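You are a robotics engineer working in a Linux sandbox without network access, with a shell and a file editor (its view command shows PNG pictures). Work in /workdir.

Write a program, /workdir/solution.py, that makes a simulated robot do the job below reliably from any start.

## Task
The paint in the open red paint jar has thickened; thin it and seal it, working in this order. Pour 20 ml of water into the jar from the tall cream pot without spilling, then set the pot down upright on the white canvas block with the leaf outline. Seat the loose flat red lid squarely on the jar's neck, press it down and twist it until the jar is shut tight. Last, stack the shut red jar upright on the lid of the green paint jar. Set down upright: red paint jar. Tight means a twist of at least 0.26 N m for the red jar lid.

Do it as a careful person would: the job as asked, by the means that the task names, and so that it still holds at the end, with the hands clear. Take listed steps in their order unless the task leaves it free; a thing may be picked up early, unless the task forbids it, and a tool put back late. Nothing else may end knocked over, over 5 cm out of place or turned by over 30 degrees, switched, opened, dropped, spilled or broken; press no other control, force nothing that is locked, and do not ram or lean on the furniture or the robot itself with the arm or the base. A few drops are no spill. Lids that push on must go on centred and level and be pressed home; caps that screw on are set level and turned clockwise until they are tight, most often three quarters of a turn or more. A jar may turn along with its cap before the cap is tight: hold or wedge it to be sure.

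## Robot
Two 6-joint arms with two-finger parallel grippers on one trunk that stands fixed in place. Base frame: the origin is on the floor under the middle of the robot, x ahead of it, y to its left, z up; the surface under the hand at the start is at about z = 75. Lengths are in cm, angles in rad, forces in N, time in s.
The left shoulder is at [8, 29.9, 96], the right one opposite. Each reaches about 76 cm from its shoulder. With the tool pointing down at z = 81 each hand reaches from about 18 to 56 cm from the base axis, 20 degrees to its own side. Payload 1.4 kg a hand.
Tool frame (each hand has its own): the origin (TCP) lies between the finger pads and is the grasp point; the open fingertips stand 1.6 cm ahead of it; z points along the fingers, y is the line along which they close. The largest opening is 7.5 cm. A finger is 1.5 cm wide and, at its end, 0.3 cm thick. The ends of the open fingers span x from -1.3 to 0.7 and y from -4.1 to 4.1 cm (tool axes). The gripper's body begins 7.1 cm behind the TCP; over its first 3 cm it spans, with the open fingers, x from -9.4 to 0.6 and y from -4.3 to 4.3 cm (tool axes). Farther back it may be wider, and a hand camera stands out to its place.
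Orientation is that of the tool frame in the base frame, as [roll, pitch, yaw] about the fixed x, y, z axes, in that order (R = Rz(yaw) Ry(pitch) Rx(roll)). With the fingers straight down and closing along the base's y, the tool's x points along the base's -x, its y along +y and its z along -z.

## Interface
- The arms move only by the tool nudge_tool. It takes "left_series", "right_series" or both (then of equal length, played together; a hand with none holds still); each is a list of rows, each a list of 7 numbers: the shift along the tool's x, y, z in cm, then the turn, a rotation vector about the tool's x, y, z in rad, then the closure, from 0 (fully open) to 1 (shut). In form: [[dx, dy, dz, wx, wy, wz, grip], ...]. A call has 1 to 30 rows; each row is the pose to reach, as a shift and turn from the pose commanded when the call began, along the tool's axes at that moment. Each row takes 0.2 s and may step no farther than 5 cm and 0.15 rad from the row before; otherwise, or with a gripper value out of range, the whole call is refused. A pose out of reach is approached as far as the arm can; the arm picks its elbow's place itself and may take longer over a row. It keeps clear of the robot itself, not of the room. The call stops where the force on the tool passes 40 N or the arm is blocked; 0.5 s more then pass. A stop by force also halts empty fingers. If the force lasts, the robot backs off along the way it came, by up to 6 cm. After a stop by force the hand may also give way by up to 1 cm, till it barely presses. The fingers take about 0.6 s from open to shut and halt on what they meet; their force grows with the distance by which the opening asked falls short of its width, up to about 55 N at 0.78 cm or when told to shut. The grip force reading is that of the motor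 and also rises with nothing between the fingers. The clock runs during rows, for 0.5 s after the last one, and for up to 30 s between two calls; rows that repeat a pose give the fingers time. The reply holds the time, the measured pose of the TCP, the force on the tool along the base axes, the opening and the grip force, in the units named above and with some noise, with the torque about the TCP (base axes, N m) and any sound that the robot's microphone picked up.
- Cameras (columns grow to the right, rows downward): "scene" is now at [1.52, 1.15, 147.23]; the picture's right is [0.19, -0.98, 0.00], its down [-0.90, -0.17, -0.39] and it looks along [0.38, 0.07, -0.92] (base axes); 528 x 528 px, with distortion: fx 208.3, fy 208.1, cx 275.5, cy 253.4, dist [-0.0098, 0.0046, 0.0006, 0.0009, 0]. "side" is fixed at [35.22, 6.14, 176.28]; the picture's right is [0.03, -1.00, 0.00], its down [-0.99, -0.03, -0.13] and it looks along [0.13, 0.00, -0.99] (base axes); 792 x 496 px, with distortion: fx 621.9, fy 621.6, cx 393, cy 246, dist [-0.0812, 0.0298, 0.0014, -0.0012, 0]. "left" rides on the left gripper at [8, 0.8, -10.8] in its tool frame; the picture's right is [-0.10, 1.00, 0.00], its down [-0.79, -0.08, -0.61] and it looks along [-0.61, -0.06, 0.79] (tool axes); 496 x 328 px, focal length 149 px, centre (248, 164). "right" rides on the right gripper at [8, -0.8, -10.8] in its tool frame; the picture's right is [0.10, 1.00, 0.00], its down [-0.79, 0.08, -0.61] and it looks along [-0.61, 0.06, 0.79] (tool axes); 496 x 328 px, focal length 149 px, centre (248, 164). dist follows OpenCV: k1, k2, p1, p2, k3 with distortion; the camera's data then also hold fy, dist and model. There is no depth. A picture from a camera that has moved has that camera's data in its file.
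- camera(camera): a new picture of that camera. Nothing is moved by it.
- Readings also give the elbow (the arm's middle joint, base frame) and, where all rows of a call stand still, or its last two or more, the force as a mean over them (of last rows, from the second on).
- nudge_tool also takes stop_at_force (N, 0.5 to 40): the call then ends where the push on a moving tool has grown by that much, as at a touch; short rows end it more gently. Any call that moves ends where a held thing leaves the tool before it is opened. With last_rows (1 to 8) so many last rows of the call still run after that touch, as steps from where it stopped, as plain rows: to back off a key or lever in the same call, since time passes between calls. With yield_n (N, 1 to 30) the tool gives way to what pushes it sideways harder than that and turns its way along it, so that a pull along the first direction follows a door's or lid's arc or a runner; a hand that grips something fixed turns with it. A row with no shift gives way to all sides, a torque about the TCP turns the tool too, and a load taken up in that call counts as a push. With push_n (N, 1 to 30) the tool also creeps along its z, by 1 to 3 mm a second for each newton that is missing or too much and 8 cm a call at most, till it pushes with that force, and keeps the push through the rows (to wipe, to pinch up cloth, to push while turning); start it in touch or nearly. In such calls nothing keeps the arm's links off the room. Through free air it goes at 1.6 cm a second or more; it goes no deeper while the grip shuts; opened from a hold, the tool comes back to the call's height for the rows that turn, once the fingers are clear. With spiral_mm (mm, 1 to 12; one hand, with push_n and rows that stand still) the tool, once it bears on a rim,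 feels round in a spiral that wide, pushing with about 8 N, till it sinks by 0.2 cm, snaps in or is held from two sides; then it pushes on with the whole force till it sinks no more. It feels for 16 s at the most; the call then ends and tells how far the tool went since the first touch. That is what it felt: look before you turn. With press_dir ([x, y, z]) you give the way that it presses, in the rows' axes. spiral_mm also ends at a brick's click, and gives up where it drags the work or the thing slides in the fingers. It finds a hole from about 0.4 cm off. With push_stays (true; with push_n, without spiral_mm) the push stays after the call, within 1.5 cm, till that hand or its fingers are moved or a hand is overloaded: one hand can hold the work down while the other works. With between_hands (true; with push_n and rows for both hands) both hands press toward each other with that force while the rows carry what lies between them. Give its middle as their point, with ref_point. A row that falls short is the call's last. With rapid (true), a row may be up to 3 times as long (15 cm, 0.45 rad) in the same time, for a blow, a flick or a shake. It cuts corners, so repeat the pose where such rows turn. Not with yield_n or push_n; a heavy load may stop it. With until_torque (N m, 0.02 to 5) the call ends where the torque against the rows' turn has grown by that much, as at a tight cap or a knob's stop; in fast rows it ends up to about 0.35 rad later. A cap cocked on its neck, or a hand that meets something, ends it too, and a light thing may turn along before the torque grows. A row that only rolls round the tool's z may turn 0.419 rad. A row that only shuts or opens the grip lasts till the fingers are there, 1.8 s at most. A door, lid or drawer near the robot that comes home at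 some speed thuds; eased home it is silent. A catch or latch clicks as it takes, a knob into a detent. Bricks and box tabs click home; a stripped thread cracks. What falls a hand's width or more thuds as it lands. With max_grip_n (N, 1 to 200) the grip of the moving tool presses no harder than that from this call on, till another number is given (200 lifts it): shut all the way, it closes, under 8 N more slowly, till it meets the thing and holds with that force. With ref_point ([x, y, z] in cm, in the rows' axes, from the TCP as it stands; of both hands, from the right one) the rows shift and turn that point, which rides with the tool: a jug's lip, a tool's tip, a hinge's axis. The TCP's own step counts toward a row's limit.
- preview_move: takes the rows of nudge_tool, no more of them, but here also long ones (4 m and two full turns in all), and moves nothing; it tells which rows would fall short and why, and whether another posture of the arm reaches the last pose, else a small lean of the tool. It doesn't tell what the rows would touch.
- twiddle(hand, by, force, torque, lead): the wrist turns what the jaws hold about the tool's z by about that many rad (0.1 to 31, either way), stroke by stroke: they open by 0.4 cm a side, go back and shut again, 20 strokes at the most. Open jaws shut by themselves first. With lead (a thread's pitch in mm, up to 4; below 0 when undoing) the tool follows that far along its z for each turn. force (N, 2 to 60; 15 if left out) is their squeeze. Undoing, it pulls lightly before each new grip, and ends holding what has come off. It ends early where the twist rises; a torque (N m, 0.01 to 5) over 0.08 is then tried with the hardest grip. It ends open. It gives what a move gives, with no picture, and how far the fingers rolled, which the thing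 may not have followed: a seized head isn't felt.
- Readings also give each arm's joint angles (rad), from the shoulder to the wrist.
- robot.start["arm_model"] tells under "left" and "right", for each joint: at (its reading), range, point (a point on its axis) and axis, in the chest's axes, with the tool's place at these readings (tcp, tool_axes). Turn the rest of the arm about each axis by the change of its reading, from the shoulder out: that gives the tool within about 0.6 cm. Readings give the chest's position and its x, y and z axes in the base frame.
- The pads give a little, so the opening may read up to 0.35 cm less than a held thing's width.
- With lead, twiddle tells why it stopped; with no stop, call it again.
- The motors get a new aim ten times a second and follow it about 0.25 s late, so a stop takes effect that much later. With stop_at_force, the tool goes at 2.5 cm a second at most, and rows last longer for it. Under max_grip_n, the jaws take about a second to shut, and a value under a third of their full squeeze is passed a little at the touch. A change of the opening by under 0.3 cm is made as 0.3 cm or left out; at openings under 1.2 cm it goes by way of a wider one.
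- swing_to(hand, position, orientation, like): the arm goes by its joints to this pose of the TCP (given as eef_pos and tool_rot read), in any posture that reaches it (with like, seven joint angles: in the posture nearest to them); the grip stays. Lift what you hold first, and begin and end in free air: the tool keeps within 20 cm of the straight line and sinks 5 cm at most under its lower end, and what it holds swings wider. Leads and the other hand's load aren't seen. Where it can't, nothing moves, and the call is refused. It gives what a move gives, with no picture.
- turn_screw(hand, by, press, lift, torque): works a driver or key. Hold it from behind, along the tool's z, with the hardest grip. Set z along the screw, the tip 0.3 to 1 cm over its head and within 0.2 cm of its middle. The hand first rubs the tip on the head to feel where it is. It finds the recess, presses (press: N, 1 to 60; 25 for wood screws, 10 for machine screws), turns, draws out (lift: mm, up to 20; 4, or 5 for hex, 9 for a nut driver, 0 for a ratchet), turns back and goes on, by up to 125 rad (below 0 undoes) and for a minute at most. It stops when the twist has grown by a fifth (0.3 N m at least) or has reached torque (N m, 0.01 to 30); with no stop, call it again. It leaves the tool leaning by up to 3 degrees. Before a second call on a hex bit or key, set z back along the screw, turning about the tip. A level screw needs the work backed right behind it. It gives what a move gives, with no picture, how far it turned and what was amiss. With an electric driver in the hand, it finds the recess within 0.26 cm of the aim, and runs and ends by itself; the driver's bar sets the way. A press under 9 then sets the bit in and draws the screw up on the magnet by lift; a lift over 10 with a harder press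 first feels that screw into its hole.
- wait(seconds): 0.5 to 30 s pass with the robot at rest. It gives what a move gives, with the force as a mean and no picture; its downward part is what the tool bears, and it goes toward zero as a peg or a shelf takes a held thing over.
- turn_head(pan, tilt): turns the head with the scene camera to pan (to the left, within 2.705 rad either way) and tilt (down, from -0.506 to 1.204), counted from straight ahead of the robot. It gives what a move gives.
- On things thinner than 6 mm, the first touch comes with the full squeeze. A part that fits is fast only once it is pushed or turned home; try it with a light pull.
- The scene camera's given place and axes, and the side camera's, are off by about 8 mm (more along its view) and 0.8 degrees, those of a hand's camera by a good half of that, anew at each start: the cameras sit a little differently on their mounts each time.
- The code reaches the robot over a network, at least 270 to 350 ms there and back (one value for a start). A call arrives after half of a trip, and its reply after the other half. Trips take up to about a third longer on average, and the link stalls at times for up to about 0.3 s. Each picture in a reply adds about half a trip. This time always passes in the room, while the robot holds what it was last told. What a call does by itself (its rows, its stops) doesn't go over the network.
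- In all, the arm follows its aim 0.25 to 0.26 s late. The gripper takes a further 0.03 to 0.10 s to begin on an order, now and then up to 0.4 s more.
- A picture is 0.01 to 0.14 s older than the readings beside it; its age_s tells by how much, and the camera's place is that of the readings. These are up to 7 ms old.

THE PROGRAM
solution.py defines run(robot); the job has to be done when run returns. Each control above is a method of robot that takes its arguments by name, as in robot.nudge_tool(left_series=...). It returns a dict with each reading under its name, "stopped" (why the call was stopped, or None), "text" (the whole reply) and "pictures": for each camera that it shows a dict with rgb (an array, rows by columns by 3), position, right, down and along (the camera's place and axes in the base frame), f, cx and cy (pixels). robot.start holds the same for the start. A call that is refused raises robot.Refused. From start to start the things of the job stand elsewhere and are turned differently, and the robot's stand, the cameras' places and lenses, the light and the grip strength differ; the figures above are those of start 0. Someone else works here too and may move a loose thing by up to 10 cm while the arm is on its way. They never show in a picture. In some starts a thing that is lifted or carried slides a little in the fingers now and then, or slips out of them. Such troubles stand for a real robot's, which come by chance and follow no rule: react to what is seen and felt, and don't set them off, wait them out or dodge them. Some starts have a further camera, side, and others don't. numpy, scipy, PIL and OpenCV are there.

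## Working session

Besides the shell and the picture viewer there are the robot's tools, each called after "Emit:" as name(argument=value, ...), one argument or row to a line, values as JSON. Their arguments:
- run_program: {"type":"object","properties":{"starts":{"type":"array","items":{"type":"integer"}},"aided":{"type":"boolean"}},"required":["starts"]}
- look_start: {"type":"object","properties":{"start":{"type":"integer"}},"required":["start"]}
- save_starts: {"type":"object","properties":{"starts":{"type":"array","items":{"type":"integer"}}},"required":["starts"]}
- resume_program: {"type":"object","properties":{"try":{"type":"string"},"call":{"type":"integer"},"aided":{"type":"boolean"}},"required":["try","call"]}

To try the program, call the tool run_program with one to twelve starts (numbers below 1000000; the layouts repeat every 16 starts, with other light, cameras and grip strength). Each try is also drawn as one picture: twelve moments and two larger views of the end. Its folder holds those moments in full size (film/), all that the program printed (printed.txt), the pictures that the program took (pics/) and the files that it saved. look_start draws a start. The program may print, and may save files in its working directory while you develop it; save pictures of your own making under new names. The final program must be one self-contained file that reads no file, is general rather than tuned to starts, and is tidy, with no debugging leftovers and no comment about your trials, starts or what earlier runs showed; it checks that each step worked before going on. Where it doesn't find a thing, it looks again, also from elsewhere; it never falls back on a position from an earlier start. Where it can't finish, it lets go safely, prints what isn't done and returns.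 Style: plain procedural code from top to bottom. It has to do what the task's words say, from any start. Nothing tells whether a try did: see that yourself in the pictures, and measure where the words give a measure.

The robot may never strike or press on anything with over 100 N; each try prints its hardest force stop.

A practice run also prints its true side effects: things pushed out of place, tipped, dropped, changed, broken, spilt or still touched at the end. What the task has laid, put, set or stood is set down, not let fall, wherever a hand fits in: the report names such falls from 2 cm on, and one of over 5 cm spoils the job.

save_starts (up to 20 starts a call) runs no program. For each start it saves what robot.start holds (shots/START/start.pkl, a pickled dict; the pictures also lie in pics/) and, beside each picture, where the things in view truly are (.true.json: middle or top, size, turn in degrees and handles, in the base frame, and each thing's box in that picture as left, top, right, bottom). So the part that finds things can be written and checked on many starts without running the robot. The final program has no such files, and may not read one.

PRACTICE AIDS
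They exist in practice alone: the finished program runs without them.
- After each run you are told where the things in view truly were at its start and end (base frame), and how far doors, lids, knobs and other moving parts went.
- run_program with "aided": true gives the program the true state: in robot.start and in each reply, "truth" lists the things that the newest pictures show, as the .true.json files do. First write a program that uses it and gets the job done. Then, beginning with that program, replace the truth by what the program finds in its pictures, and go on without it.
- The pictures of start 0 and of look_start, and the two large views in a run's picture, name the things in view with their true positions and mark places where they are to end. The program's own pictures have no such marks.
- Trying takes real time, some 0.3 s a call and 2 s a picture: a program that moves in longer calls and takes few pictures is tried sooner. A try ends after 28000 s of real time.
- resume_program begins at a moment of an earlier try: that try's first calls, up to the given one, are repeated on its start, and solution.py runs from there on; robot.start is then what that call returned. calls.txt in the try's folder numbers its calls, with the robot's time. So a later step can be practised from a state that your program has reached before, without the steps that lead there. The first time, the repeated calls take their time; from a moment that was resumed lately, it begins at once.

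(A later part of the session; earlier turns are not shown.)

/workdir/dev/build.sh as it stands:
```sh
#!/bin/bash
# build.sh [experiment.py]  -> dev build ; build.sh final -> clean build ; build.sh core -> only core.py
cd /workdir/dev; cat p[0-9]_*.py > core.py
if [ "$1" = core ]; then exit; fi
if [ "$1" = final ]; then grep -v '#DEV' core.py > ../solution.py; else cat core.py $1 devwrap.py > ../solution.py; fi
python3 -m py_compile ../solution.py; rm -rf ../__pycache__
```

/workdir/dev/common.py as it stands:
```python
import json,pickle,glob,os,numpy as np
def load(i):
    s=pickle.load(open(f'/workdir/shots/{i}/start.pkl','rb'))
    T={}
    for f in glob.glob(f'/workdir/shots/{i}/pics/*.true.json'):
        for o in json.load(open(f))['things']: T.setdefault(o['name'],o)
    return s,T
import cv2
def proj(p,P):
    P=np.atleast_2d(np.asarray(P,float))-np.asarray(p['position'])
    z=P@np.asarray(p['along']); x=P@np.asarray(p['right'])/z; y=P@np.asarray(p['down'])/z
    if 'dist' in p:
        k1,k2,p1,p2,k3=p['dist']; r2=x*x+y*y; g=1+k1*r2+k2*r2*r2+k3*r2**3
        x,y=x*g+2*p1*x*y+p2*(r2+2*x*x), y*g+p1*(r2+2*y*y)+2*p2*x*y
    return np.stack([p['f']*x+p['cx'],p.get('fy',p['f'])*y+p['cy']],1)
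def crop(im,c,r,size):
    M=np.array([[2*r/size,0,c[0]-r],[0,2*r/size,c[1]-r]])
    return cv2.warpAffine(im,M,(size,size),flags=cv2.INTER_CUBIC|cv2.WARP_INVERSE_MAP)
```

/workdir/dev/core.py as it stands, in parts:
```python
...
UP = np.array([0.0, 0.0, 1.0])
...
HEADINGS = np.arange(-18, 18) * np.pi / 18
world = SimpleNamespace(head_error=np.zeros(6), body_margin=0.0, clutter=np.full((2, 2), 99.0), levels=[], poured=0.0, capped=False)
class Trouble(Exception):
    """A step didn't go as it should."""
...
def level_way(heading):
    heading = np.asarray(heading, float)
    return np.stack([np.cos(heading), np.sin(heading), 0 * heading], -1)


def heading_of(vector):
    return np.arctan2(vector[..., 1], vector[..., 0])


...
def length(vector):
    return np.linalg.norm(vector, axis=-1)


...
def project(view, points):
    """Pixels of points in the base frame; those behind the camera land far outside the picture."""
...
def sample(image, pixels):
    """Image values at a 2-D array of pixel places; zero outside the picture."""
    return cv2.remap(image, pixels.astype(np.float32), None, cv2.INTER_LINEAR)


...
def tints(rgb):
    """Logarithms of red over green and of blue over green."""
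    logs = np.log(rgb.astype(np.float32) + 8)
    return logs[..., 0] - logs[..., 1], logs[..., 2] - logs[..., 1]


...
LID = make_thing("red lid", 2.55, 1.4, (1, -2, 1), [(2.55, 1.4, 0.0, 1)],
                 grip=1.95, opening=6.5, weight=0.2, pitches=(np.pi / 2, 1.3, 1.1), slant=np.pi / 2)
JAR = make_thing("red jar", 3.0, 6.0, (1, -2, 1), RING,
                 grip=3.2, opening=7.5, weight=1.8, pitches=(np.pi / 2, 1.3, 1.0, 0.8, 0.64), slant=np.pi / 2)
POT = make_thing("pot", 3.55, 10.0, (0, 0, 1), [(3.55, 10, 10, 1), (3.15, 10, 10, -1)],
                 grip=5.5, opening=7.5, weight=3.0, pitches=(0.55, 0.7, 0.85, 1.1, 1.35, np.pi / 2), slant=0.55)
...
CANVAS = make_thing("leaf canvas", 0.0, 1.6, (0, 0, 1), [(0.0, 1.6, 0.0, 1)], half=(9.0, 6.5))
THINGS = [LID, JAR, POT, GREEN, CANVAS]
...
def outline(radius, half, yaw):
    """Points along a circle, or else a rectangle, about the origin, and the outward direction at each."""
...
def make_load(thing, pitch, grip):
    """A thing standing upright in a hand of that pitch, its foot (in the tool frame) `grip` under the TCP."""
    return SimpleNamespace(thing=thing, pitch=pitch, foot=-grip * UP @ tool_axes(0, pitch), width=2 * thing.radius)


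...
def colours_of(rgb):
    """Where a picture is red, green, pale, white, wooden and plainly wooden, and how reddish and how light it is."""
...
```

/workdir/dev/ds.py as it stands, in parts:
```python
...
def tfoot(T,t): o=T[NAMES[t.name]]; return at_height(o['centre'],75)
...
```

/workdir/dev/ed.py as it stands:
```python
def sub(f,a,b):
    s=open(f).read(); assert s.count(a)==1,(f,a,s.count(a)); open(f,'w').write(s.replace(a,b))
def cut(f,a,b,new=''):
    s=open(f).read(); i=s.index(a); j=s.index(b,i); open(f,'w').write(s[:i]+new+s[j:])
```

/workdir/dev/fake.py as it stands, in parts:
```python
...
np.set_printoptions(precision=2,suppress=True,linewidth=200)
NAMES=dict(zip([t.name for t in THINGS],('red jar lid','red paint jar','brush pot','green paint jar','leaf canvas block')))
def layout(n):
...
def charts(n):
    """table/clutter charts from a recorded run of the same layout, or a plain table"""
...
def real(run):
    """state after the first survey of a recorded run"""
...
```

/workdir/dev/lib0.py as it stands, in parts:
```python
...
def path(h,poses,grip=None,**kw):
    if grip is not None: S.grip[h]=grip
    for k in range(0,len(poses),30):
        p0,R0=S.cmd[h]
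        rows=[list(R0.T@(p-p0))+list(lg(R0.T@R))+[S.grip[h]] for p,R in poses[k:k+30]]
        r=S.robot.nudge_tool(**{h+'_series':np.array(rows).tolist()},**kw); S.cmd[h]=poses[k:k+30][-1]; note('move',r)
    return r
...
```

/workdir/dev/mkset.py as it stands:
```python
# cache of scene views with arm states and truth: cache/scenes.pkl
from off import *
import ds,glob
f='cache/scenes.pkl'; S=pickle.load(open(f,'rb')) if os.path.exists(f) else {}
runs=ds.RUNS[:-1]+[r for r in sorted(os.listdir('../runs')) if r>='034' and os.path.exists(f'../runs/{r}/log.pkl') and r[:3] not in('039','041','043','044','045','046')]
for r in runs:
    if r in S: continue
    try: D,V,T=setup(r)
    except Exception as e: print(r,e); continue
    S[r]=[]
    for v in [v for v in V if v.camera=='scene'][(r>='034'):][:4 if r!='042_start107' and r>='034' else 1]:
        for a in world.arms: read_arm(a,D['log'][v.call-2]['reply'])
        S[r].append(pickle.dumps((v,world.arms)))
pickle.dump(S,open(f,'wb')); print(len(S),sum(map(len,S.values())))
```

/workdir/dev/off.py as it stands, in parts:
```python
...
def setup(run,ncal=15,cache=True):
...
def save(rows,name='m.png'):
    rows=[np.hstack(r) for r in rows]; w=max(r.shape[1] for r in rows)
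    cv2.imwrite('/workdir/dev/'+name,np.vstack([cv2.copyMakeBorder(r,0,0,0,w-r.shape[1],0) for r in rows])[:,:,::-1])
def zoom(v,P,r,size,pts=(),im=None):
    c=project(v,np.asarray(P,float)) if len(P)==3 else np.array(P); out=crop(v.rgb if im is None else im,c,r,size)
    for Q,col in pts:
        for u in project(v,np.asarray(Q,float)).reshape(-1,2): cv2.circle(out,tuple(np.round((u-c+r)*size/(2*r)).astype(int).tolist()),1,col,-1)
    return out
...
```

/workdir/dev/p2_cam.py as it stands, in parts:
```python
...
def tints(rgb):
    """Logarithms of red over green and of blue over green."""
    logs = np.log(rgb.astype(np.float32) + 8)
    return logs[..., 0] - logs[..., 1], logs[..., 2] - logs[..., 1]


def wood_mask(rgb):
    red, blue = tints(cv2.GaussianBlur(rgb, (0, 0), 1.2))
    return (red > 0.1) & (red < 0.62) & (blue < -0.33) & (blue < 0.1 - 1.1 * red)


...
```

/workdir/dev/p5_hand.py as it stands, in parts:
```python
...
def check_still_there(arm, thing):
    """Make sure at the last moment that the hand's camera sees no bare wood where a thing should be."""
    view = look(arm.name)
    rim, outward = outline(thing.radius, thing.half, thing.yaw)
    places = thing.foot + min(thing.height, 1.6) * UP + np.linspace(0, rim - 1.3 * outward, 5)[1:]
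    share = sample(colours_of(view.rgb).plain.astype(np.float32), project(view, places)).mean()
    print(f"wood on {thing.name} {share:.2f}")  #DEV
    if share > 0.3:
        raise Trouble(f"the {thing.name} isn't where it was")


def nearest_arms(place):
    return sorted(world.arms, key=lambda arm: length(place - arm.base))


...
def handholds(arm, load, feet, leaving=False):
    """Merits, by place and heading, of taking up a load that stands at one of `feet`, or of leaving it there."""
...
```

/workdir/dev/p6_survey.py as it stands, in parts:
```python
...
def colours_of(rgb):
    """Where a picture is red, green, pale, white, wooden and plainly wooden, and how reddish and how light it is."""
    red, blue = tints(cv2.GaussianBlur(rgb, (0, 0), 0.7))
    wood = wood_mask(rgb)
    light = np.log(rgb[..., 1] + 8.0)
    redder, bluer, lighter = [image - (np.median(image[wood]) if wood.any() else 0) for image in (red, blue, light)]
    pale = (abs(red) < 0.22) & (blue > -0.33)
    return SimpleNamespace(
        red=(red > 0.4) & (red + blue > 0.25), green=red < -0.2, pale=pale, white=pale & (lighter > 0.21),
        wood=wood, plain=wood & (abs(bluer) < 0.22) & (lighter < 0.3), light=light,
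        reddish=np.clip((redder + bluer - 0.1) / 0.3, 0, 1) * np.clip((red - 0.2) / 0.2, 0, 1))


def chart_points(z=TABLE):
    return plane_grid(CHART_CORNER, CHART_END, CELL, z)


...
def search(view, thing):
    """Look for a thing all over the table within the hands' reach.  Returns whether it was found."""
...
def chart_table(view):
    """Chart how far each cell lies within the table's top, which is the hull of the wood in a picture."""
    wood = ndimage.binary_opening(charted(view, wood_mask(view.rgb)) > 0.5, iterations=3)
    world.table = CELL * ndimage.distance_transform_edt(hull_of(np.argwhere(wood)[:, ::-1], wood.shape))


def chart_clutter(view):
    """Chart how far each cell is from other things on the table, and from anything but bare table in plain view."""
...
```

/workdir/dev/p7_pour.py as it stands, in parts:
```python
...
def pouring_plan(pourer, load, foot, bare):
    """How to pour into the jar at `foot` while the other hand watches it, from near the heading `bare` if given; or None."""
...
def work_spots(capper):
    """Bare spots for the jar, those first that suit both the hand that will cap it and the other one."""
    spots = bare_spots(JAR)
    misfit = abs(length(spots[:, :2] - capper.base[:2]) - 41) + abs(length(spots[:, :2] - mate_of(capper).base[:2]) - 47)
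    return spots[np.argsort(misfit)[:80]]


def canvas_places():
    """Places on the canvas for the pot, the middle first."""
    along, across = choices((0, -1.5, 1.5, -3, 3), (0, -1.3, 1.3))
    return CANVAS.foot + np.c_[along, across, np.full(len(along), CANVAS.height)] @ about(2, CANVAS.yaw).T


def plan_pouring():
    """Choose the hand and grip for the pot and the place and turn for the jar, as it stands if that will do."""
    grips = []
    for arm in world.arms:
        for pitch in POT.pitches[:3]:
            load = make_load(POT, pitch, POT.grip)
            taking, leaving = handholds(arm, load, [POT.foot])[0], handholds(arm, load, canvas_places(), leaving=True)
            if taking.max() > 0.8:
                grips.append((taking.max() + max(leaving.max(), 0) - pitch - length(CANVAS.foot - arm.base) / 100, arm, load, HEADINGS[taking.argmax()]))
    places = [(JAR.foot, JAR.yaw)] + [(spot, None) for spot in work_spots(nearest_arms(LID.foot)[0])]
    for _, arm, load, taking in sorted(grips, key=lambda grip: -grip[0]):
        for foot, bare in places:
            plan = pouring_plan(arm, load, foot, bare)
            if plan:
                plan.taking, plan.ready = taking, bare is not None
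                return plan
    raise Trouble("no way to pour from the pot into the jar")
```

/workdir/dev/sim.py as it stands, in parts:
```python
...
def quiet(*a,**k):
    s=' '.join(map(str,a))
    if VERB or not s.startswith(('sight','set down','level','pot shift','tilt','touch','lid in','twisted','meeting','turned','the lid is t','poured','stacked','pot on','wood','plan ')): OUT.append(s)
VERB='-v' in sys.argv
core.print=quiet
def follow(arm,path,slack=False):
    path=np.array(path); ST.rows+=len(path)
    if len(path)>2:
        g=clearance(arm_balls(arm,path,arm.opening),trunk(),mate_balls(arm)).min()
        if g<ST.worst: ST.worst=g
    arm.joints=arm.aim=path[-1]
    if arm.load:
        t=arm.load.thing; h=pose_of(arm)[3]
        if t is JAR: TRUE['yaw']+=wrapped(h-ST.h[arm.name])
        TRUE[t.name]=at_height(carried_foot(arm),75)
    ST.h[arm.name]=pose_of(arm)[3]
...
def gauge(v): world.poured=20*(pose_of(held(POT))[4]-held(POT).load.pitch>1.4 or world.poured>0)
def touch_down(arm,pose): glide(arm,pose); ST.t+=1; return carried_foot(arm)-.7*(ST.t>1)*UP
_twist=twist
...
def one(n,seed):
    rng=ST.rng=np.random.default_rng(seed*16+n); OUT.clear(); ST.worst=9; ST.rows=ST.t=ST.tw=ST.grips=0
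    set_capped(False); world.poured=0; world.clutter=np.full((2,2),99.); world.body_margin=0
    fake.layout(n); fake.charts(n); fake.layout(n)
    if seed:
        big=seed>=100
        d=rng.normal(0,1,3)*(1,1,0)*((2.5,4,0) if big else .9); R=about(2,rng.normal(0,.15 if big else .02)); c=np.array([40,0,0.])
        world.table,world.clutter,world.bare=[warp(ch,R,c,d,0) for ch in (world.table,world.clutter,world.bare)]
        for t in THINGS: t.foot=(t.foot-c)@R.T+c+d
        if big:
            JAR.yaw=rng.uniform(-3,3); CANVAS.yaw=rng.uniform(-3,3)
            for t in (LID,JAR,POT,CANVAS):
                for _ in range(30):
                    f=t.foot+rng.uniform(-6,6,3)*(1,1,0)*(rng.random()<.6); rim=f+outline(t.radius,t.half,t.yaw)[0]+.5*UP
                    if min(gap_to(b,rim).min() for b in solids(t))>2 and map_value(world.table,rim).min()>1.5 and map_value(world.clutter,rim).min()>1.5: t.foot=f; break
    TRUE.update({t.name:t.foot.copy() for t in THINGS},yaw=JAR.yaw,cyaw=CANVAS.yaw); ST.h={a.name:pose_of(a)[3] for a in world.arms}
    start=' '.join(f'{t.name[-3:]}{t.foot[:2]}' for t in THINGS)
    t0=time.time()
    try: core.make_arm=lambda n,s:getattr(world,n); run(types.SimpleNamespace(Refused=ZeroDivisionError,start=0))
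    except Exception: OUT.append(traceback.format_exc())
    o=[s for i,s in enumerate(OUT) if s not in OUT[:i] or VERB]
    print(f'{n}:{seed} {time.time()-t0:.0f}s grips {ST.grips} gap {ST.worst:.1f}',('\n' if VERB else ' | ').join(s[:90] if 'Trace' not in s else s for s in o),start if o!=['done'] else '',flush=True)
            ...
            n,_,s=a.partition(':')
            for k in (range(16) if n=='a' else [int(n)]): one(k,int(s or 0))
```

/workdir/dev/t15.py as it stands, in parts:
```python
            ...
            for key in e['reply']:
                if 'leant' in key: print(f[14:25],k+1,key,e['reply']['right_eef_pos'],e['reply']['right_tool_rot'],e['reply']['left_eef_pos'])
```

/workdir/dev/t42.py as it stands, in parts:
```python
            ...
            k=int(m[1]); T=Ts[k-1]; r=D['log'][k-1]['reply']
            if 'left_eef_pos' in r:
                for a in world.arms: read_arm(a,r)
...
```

```bash
cd /workdir/dev; python3 - <<'EOF'
from ed import *
sub('p2_cam.py','''    """Logarithms of red over green and of blue over green."""
    logs = np.log(rgb.astype(np.float32) + 8)
    return logs[..., 0] - logs[..., 1], logs[..., 2] - logs[..., 1]''','''    """Logarithms of red over green and of blue over green.  Where red is overexposed, blue tells how warm the colour is."""
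    logs = np.log(rgb.astype(np.float32) + 8)
    red, blue = logs[..., 0] - logs[..., 1], logs[..., 2] - logs[..., 1]
    return np.where(rgb[..., 0] > 243, np.maximum(red, -0.45 * blue), red), blue''')
sub('p6_survey.py','white=pale & (lighter > 0.21)','white=pale & ((lighter > 0.21) | (rgb[..., 1] > 245))')
sub('mkset.py',"'045','046')","'045','046','048','049','050','051','052','053','054','055','056')")
EOF
./build.sh core; python3 mkset.py | tail -1
cat > t65.py <<'EOF'
# scene search and clutter under other exposures
from off import *
import ds,sys
S=pickle.load(open('cache/scenes.pkl','rb'))
def expose(rgb,target):
    if not target: return rgb
    g=target/np.median(rgb[wood_mask(rgb)][:,1]); return np.clip(rgb*g,0,255).astype(np.uint8)
for target in map(int,sys.argv[1:]):
  bad=[]; area=[]
  for r in S:
    if not (r[:3] in('028','027','047') and S[r]) or (target and r.endswith('207')): continue
    v,world.arms=pickle.loads(S[r][0]); world.left,world.right=world.arms; v.rgb=expose(v.rgb,target)
    for t in THINGS: t.foot=None
    chart_table(v); [search(v,t) for t in THINGS]
    ref=np.median([t.foot-ds.tfoot(v.truth,t) for t in THINGS if t.foot is not None],0)
    for t in THINGS:
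        e=length((t.foot-ds.tfoot(v.truth,t)-ref)[:2]) if t.foot is not None else 99
        if e>1.6: bad.append(f'{r[9:]}:{t.name[-3:]}{e:.0f}')
    chart_clutter(v); P=chart_points()
    near=np.min([length(P-ds.tfoot(v.truth,t)) for t in (LID,JAR,POT)],0)<14
    area.append(int((near&(world.clutter==0)).sum()/9))
  print(target,bad,area,flush=True)
EOF
python3 t65.py 0 75 & python3 t65.py 195 220; wait
```

```text
51 84
195 ['101:lid10', '101:jar9', '102:jar2'] [0, 0, 0, 0, 0, 0, 0, 0, 0, 0, 0, 0, 0, 0, 0, 0, 0, 0, 0, 0, 4, 0, 0, 0, 0]
0 ['102:jar2'] [0, 0, 0, 0, 0, 0, 0, 0, 0, 0, 0, 0, 0, 0, 0, 0, 0, 0, 0, 0, 0, 0, 0, 0, 0, 0]
220 ['96:lid18', '96:jar17', '98:lid13', '98:jar12', '99:lid10', '99:jar10', '100:lid13', '100:jar12', '101:lid10', '101:jar9', '102:jar2', '104:lid11', '104:jar10', '106:lid10', '106:jar10', '210:lid13', '210:jar13', '211:lid11', '211:jar94', '212:lid13', '212:jar12', '213:lid10', '213:jar9'] [0, 0, 0, 0, 5, 0, 15, 0, 1, 0, 0, 0, 0, 0, 0, 0, 0, 0, 0, 0, 128, 0, 0, 0, 0]
75 ['102:jar2'] [0, 0, 0, 0, 0, 0, 0, 0, 0, 0, 0, 0, 0, 0, 0, 0, 0, 0, 0, 0, 0, 0, 0, 0, 0]
```

```bash
cd /workdir/dev; python3 - <<'EOF'
from ed import *
sub('p6_survey.py','''    pale = (abs(red) < 0.22) & (blue > -0.33)
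''','''    pale, faded = (abs(red) < 0.22) & (blue > -0.33), np.where(rgb[..., 0] > 243, 0.5, 1.0)
''')
sub('p6_survey.py','red=(red > 0.4) & (red + blue > 0.25),','red=(red > 0.4 * faded) & (red + blue > 0.25 * faded),')
EOF
./build.sh core; python3 t65.py 0 75 & python3 t65.py 195 220; wait; grep -n "def colours_of" -A14 p6_survey.py
```

```text
195 ['102:jar2'] [0, 0, 0, 0, 0, 0, 0, 0, 0, 0, 0, 0, 0, 0, 0, 0, 0, 0, 0, 0, 4, 0, 0, 0, 0]
0 ['102:jar2'] [0, 0, 0, 0, 0, 0, 0, 0, 0, 0, 0, 0, 0, 0, 0, 0, 0, 0, 0, 0, 0, 0, 0, 0, 0, 0]
220 ['102:jar2'] [0, 0, 0, 0, 5, 0, 15, 0, 1, 0, 0, 0, 0, 0, 0, 0, 0, 0, 0, 0, 78, 0, 0, 0, 0]
75 ['102:jar2'] [0, 0, 0, 0, 0, 0, 0, 0, 0, 0, 0, 0, 0, 0, 0, 0, 0, 0, 0, 0, 0, 0, 0, 0, 0]
5:def colours_of(rgb):
6-    """Where a picture is red, green, pale, white, wooden and plainly wooden, and how reddish and how light it is."""
7-    red, blue = tints(cv2.GaussianBlur(rgb, (0, 0), 0.7))
8-    wood = wood_mask(rgb)
9-    light = np.log(rgb[..., 1] + 8.0)
10-    redder, bluer, lighter = [image - (np.median(image[wood]) if wood.any() else 0) for image in (red, blue, light)]
11-    pale, faded = (abs(red) < 0.22) & (blue > -0.33), np.where(rgb[..., 0] > 243, 0.5, 1.0)
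12-    return SimpleNamespace(
13-        red=(red > 0.4 * faded) & (red + blue > 0.25 * faded), green=red < -0.2, pale=pale, white=pale & ((lighter > 0.21) | (rgb[..., 1] > 245)),
14-        wood=wood, plain=wood & (abs(bluer) < 0.22) & (lighter < 0.3), light=light,
15-        reddish=np.clip((redder + bluer - 0.1) / 0.3, 0, 1) * np.clip((red - 0.2) / 0.2, 0, 1))
16-
17-
18-def chart_points(z=TABLE):
19-    return plane_grid(CHART_CORNER, CHART_END, CELL, z)
```

```bash
cd /workdir/dev; for r in 213 215 214; do echo == $r; grep -v -E "canvas wood|leaf canvas" ../runs/047_start$r/debug.txt | awk '/level/{exit} {print}' | cut -c1-130; done
```

```text
== 213
#46 calibration: 91 pairs of pictures agree within 0.62 px
#57 sight red jar [46.57 13.57 75.  ] moved [0.24 0.24 0.  ] score 0.53
#57 plan right p0.55 [38  4 75] False h 2.27 sw 0.4 side 2.97 bare -0.42
#61 sight red jar [46.63 13.73 75.  ] moved [0.06 0.16 0.  ] score 0.48
#80 set down red jar: [-0.09  0.1   0.   -0.    0.  ]
#86 sight red jar [37.96  4.26 75.  ] moved [-0.04  0.26  0.  ] score 0.47
#86 plan right p0.55 [37.96  4.26 75.  ] True h 2.27 sw 0.4 side 3.22 bare -2.62
#90 sight red jar [38.08  4.56 75.  ] moved [0.12 0.3  0.  ] score 0.38
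#94 sight pot [ 43.21 -10.08  75.  ] moved [-0.1  -0.06  0.  ] score 0.87
#96 wood on pot 0.34
#96 the pot isn't where it was
#107 sight red jar [37.97  4.28 75.  ] moved [0.64 0.28 0.  ] score 0.45
#107 plan right p0.55 [37.97  4.28 75.  ] True h 2.27 sw 0.4 side 3.22 bare -2.62
#111 sight red jar [38.07  4.56 75.  ] moved [0.1  0.28 0.  ] score 0.41
#115 sight pot [ 43.21 -10.1   75.  ] moved [-0.08 -0.08  0.  ] score 0.92
#117 wood on pot 0.22
#124 pot drop -0.32 score 0.07 other 0.05
#126 pot drop -0.12 score 0.08 other 0.04
#132 ring 0.44 -0.14 0.20 0.44
#133 pot drop -0.28 score 0.23 other 0.07
== 215
#46 calibration: 91 pairs of pictures agree within 0.55 px
#57 sight red jar [43.32  8.12 75.  ] moved [0.32 0.12 0.  ] score 0.49
#57 plan right p0.55 [ 42 -10  75] False h 1.92 sw 0.4 side 2.62 bare 2.49
#61 sight red jar [43.32  8.08 75.  ] moved [-0.   -0.04  0.  ] score 0.50
#76 set down red jar: [-0.01  0.11  0.1   0.01  0.  ]
#82 sight red jar [42.3  -9.96 75.  ] moved [0.3  0.04 0.  ] score 0.57
#82 plan right p0.7 [42.3  -9.96 75.  ] True h 1.92 sw 0.4 side 2.42 bare 2.25
#86 sight red jar [42.02 -9.88 75.  ] moved [-0.28  0.08  0.  ] score 0.61
#90 sight pot [ 47.98 -19.34  75.  ] moved [ 0.1  -0.26  0.  ] score 0.96
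#92 wood on pot 0.53
#92 the pot isn't where it was
#102 sight red jar [41.99 -9.85 75.  ] moved [ 0.66 -0.18  0.  ] score 0.62
#102 plan right p0.7 [41.99 -9.85 75.  ] True h 1.92 sw 0.4 side 2.42 bare 2.50
#105 sight red jar [ 42.13 -10.03  75.  ] moved [ 0.14 -0.18  0.  ] score 0.61
#109 sight pot [ 47.98 -19.3   75.  ] moved [ 0.1  -0.22  0.  ] score 0.98
#111 wood on pot 0.06
#116 pot drop -0.44 score 0.12 other 0.04
#118 pot drop -0.32 score 0.21 other 0.01
#123 ring 0.26 0.24 0.29 0.59
#124 pot drop -0.40 score 0.18 other -0.00
== 214
#47 calibration: 87 pairs of pictures agree within 0.51 px
#58 sight red jar [49.07 34.78 75.  ] moved [0.74 0.78 0.  ] score 0.51
#58 plan right p0.55 [34  2 75] False h 2.27 sw 0.8 side 1.57 bare -3.02
#62 sight red jar [49.05 35.   75.  ] moved [-0.02  0.22  0.  ] score 0.52
#78 set down red jar: [-0.18 -0.06  0.08 -0.   -0.  ]
#84 sight red jar [34.12  2.   75.  ] moved [0.12 0.   0.  ] score 0.58
#84 plan left p0.55 [34  2 75] False h -1.92 sw 0.0 side -1.22 bare 2.27
#88 sight red jar [33.9   1.86 75.  ] moved [-0.22 -0.14  0.  ] score 0.58
#99 set down red jar: [-0.15  0.07 -0.   -0.    0.  ]
#105 sight red jar [33.8   1.86 75.  ] moved [-0.2  -0.14  0.  ] score 0.58
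#105 plan right p0.55 [34  2 75] False h 2.27 sw 0.8 side 1.57 bare -0.91
#109 sight red jar [33.7   1.68 75.  ] moved [-0.1  -0.18  0.  ] score 0.67
#123 set down red jar: [-0.17  0.03 -0.02  0.   -0.  ]
#129 sight red jar [34.  2. 75.] moved [0. 0. 0.] score 0.57
#129 plan left p0.55 [34  2 75] False h -1.92 sw 0.0 side -1.22 bare 1.02
#133 sight red jar [34.02  2.02 75.  ] moved [0.02 0.02 0.  ] score 0.58
#149 set down red jar: [ 0.06 -0.27  1.04  0.   -0.01]
#152 the jar can't be stood ready for pouring
#163 sight red jar [34.25  1.81 75.  ] moved [0.58 0.14 0.  ] score 0.58
#163 plan right p0.55 [34  2 75] False h 2.27 sw 0.8 side 1.57 bare -0.82
#167 sight red jar [34.25  1.81 75.  ] moved [ 0. -0.  0.] score 0.60
#179 set down red jar: [-0.1   0.09 -0.01 -0.    0.  ]
#185 sight red jar [33.9   1.92 75.  ] moved [-0.1  -0.08  0.  ] score 0.57
#185 plan right p0.55 [33.9   1.92 75.  ] True h 2.27 sw 0.8 side 1.32 bare 0.92
#189 sight red jar [33.8   1.98 75.  ] moved [-0.1   0.06  0.  ] score 0.44
#193 sight pot [41.87  7.73 75.  ] moved [0.12 0.02 0.  ] score 0.69
#195 wood on pot 0.00
#201 pot drop -0.52 score 0.10 other -0.00
#203 pot drop -0.52 score 0.12 other 0.01
#208 ring -0.16 -0.24 0.52 0.87
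#209 pot drop -0.52 score 0.10 other 0.04
```

```bash
cd /workdir/dev; cat > t66.py <<'EOF'
from off import *
import sys,re,glob
ims=[]
for run,k in (('047_start213',96),('047_start213',117),('047_start215',92),('047_start215',111)):
    D,V,T=setup(run); v=[v for v in V if v.call==k][0]
    m=re.findall(r'sight pot \[(.*?)\]',open(f'../runs/{run}/debug.txt').read())[0]; foot=np.array(m.split(),float)
    rim,out=outline(POT.radius,POT.half,0); pl=foot+1.6*UP+np.linspace(0,rim-1.3*out,5)[1:]
    im=v.rgb.copy(); c=colours_of(im); im2=im.copy(); im2[c.plain]=(0,0,255)
    ims.append([zoom(v,foot+4*UP,70,380,[(pl[-1],(255,0,0))]),zoom(v,foot+4*UP,70,380,im=im2)])
save([ims[0]+ims[1],ims[2]+ims[3]])
EOF
python3 t66.py; grep -h "wood on" ../runs/04[0-7]*/{debug,printed}.txt 2>/dev/null| awk '{print $(NF-1),$NF}' | sort | uniq -c | sort -k2,2 -k3,3n | awk '{printf "%s %s x%s; ",$2,$3,$1}'
```

```text
canvas 0.00 x22; lid 0.00 x23; pot 0.00 x16; pot 0.01 x2; pot 0.04 x1; pot 0.06 x1; pot 0.10 x1; pot 0.14 x1; pot 0.19 x1; pot 0.22 x2; pot 0.34 x1; pot 0.53 x1; 
```

View /workdir/dev/m.png

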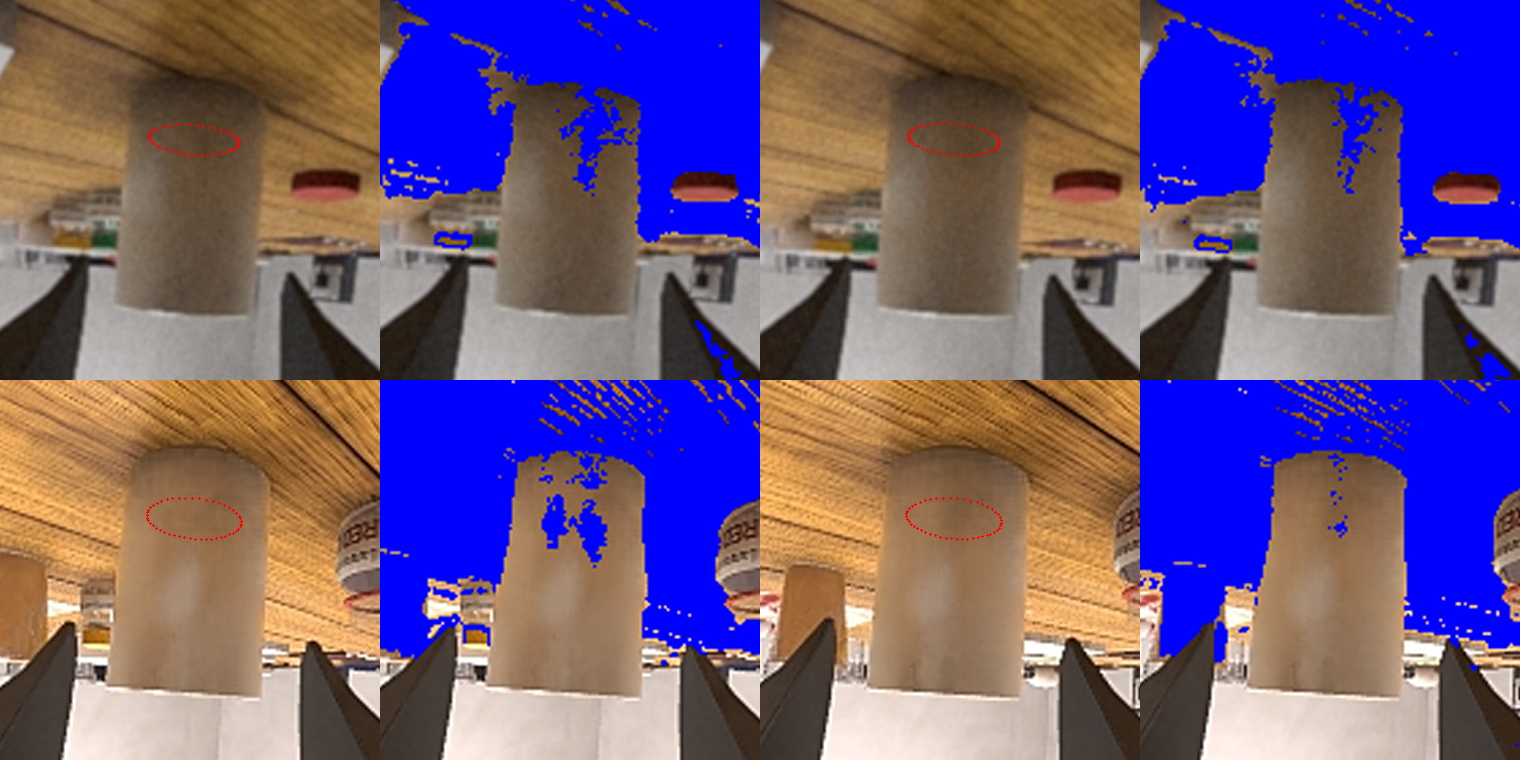

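```bash
cd /workdir/dev; cat > t67.py <<'EOF'
from off import *
import sys,re,glob
runs=[r for r in sorted(os.listdir('../runs')) if r[:3] in('040','042','047')]
for run in runs:
    D,V,T=setup(run); f=f'../runs/{run}/debug.txt'; txt=open(f if os.path.exists(f) else f.replace('debug','printed')).read(); o=[]
    for m in re.finditer(r'#(\d+) wood on (pot|red lid|leaf canvas)',txt):
        v=[v for v in V if v.call==int(m[1])][0]; t=[t for t in THINGS if t.name==m[2]][0]
        foot=np.array(re.findall(r'sight %s \[(.*?)\]'%m[2],txt[:m.start()])[-1].split(),float); yaw=np.radians(v.truth['leaf canvas block']['yaw'])
        rim,out=outline(t.radius,t.half,yaw); red,blue=tints(cv2.GaussianBlur(v.rgb,(0,0),.7)); w=wood_mask(v.rgb); bl=blue-np.median(blue[w]); side=level_way(heading_of(foot-v.position)+np.pi/2)
        if t is CANVAS: continue
        mask=(w&(bl<.09)).astype(np.float32); sh=[sample(mask,project(v,foot+d*side+min(t.height,1.6)*UP+np.linspace(0,rim-1.3*out,5)[1:])).mean() for d in (0,2.5,-2.5,4,-4,8)]
        o.append(m[2][-3:]+' '+' '.join('%2.0f'%(99*s) for s in sh))
    T={x['name']:x for x in D['start']['truth']}; mv=[]; P=[]
    for k,e in enumerate(D['log']):
        r=e['reply']
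        if isinstance(r,tuple): continue
        if 'left_eef_pos' in r: P+=[(k,np.array(r['left_eef_pos'])),(k,np.array(r['right_eef_pos']))]
        for x in r.get('truth',[]):
            old=T.get(x['name'])
            if old and length(np.subtract(x['centre'],old['centre']))>1 and min([length(p-old['centre']) for j,p in P if j>=old.get('k',0)-2])>7: mv.append((k+1,x['name'],np.round(np.subtract(x['centre'],old['centre']),1)))
            T[x['name']]=dict(x,k=k)
    print(run[:3],run[9:],' | '.join(o),mv)
EOF
python3 t67.py | grep -v calib
```

```text
040 102 pot  0  0 19  0 63  0 | lid  0 20 53 72 99 37 []
040 104 pot  0  1 23  3 70  0 | lid  0 35 36 98 98 99 []
040 105 pot  0 16 23 60 63 92 | lid  0 50 47 99 99 78 []
040 106 pot  0  6 21 30 66 88 | pot  0  5 22 26 69 84 | lid  0  0 37  4 98 16 []
040 108 pot  0 22 20 69 58 99 | lid  0  0 41  5 98 22 []
040 97 pot  0 12 24 49 71 80 | pot  0  9  1 43  4 18 | lid  0  0 48  0 99  0 []
042 101 pot  0 19  4 66 17 86 | lid  0  4  0  0  0 71 []
042 103 pot  0 17 19 62 63 14 | lid  0 20 32 22 78 82 []
042 105 pot  0 18 24 64 68 91 | lid  0 50 50 99 99 62 []
042 107  []
042 110 pot  0 31 18 77 62 99 | lid  0 19 46 51 99 12 | lid  0 21 49 63 99 13 []
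042 98 pot  0  8  0 31  0 21 | lid  0 38  0 93  4 46 []
047 203 pot  0 23 21 72 68 10 | lid  0  7 47 65 99 72 []
047 205 pot  0  7 20 20 65  0 | lid  0 39  0 96  5 99 []
047 206 pot  0 28 11 76 50 99 | lid  0 12 41 42 98 21 []
047 207  []
047 208 pot  0 22 22 70 71 82 | lid  0 24 42 77 99 58 []
047 209 pot  0 10 26 40 74 74 | pot  0 19 16 63 39  9 | lid  0  0 49  0 99  0 []
047 210 pot  0 13 13 55 20 70 | lid  0 24 60 68 99 75 []
047 211 pot  0 14 24 58 63 62 | lid  0  8 46 27 99  1 []
047 212 pot  0 13  5 56 33 99 | lid  0 41 48 98 99 99 []
047 213 pot  0 19  3 65  7 89 | pot  0 15  3 59 13 93 | lid  0 37  0 94 11 80 []
047 214 pot  0  0 18  0 63  0 | lid  0 36 49 86 99 44 []
047 215 pot  0 18 21 63 64 18 | pot  0 17 18 61 65 37 | lid  0 18 27 36 55 85 []
```

```bash
cd /workdir/dev; cat > t68.py <<'EOF'
import sys,os,pickle,numpy as np
L=lambda v:np.linalg.norm(v)
runs=[r for r in sorted(os.listdir('../runs')) if r[:3]>=sys.argv[1] and os.path.exists(f'../runs/{r}/log.pkl')]
for run in runs:
    D=pickle.load(open(f'../runs/{run}/log.pkl','rb'))
    T={x['name']:x for x in D['start'].get('truth',[])}; mv=[]; P=[]
    for k,e in enumerate(D['log']):
        r=e['reply']
        if isinstance(r,tuple): continue
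        if 'left_eef_pos' in r: P+=[(k,np.array(r[a+'_eef_pos']),r[a+'_gripper_force']) for a in('left','right')]
        for x in r.get('truth',[]):
            old=T.get(x['name'])
            if old and L(np.subtract(x['centre'],old['centre']))>1.5 and not any(L(p-old['centre'])<7 and f>5 for j,p,f in P if j>=old.get('k',0)-3): mv.append((k+1,x['name'],np.round(np.subtract(x['centre'],old['centre']),1).tolist()))
            T[x['name']]=dict(x,k=k)
    if mv: print(run,mv[:3])
EOF
python3 t68.py 020
```

```text
(no output)
```

```bash
cd /workdir/dev; python3 - <<'EOF'
from ed import *
sub('p5_hand.py','''    share = sample(colours_of(view.rgb).plain.astype(np.float32), project(view, places)).mean()
''','''    seen = colours_of(view.rgb)
    share = sample(np.float32(seen.wood & (seen.bluer < 0.09)), project(view, places)).mean()
''')
sub('p5_hand.py','if share > 0.3:','if share > 0.12:')
sub('p6_survey.py','''    """Where a picture is red, green, pale, white, wooden and plainly wooden, and how reddish and how light it is."""''',
'''    """Where a picture is red, green, pale, white, wooden and plainly wooden, and how reddish, blue and light it is."""''')
sub('p6_survey.py','''        red=(red > 0.4 * faded) & (red + blue > 0.25 * faded), green=red < -0.2, pale=pale, white=pale & ((lighter > 0.21) | (rgb[..., 1] > 245)),
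        wood=wood, plain=wood & (abs(bluer) < 0.22) & (lighter < 0.3), light=light,
''','''        red=(red > 0.4 * faded) & (red + blue > 0.25 * faded), green=red < -0.2,
        pale=pale, white=pale & ((lighter > 0.21) | (rgb[..., 1] > 245)),
        wood=wood, plain=wood & (abs(bluer) < 0.22) & (lighter < 0.3), bluer=bluer, light=light,
''')
s=open('p7_pour.py').read()
s=s[:s.index('def plan_pouring():')]+'''def plan_pouring():
    """Choose the hand and grip for the pot and the place and turn for the jar, as it stands if that will do."""
    options, spots = [], work_spots(nearest_arms(LID.foot)[0])
    for arm in world.arms:
        for pitch in POT.pitches[:3]:
            load = make_load(POT, pitch, POT.grip)
            taking, leaving = handholds(arm, load, [POT.foot])[0], handholds(arm, load, canvas_places(), leaving=True)
            score = taking.max() + max(leaving.max(), 0) - pitch - length(CANVAS.foot - arm.base) / 100
            if taking.max() > 0.8:
                options += [(score + bonus, arm, load, HEADINGS[taking.argmax()], feet, bare)
                            for bonus, feet, bare in ((1.0, [JAR.foot], JAR.yaw), (0.0, spots, None))]
    for _, arm, load, taking, feet, bare in sorted(options, key=lambda option: -option[0]):
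        for foot in feet:
            plan = pouring_plan(arm, load, foot, bare)
            if plan:
                plan.taking, plan.ready = taking, bare is not None
                return plan
    raise Trouble("no way to pour from the pot into the jar")
'''
open('p7_pour.py','w').write(s)
sub('sim.py','''def follow(arm,path,slack=False):''','''core.aims_for=lambda arm,path,slack=False:np.array(path)
def follow(arm,path):''')
sub('sim.py',"'wood','plan ')","'wood','plan ','gap')")
sub('sim.py','''    fake.layout(n); fake.charts(n); fake.layout(n)
''','''    if isinstance(n,str): fake.real(n); n=int(n.split('start')[1])
    else: fake.layout(n); fake.charts(n); fake.layout(n)
    for t in THINGS: t.doubts=[]
''')
sub('sim.py','np.random.default_rng(seed*16+n)','np.random.default_rng(seed*16+(n if isinstance(n,int) else int(n.split("start")[1])))')
sub('sim.py',"[int(n)]): one(k","[n if '_' in n else int(n)]): one(k")
sub('sim.py','''def touch_down(''','''core.rest_on_rim=lambda arm,plan:-.3
def touch_down(''')
EOF
rm cache/real_*; ./build.sh core; R=$(ls ../runs | grep ^047); (python3 sim.py a | cut -c1-220 > s1.txt) & python3 sim.py $R | cut -c1-220 > s2.txt; wait; cat s1.txt s2.txt
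```

```text
0:0 5s grips 6 gap -0.3 done 
1:0 9s grips 5 gap -0.3 done 
2:0 2s grips 6 gap -0.3 done 
3:0 2s grips 6 gap -0.3 done 
4:0 2s grips 6 gap -0.3 done 
5:0 2s grips 6 gap -0.3 done 
6:0 1s grips 5 gap -0.3 done 
7:0 2s grips 6 gap -0.3 done 
8:0 5s grips 6 gap -0.4 the right hand has no clear way to [37.1 11.5 86.4] | done lid[33.2 15. ] jar[41.2 10.4] pot[31.6 -4.1] jar[54.2  7. ] vas[ 41.  -23.9]
9:0 1s grips 6 gap -0.3 done 
10:0 3s grips 6 gap -0.3 done 
11:0 2s grips 6 gap -0.3 done 
12:0 2s grips 5 gap -0.3 done 
13:0 1s grips 5 gap -0.3 done 
14:0 2s grips 6 gap -0.3 done 
15:0 3s grips 6 gap -0.3 done Traceback (most recent call last):
  File "/workdir/dev/sim.py", line 76, in <module>
    for k in (range(16) if n=='a' else [n if '_' in n else int(n)]): one(k,int(s or 0))
                                                                     ~~~^^^^^^^^^^^^^^^
  File "/workdir/dev/sim.py", line 51, in one
    if isinstance(n,str): fake.real(n); n=int(n.split('start')[1])
                          ~~~~~~~~~^^^
  File "/workdir/dev/fake.py", line 37, in real
    chart_table(v); [search(v,t) for t in THINGS]; chart_clutter(v)
                     ~~~~~~^^^^^
  File "/workdir/dev/core.py", line 1026, in search
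    foot, rim = locate(view, thing, points[n], 1.5, yaws[n])
                ~~~~~~^^^^^^^^^^^^^^^^^^^^^^^^^^^^^^^^^^^^^^
  File "/workdir/dev/sim.py", line 31, in locate
    return at_height(TRUE[t.name]+ST.rng.normal(0,.25,3),guess[2]),1-abs(yaw-TRUE['cyaw'])*(t is CANVAS)
                     ~~~~^^^^^^^^
KeyError: 'red lid'
```

```bash
cd /workdir/dev; cat > mkreal.py <<'EOF'
import fake,sys
for r in sys.argv[1:]: fake.real(r)
EOF
R=$(ls ../runs | grep ^047); python3 mkreal.py $R >/dev/null; python3 sim.py $R | cut -c1-220
```

```text
203:0 4s grips 6 gap -0.3 done 
205:0 2s grips 5 gap -0.3 done 
206:0 2s grips 6 gap -0.3 done 
207:0 4s grips 6 gap -0.3 done 
208:0 1s grips 5 gap -0.3 done 
209:0 2s grips 5 gap -0.3 done 
210:0 2s grips 6 gap -0.3 done 
211:0 2s grips 6 gap -0.3 done 
212:0 2s grips 6 gap -0.3 done 
213:0 2s grips 6 gap -0.3 done 
214:0 1s grips 5 gap -0.3 done 
215:0 1s grips 5 gap -0.3 done 
```

```bash
cd /workdir/dev; ./build.sh x0.py; df -h /workdir | tail -1; du -sh ../runs
```

```text
/dev/vda        252G  5.1G   77G   7% /
3.4G	../runs
```

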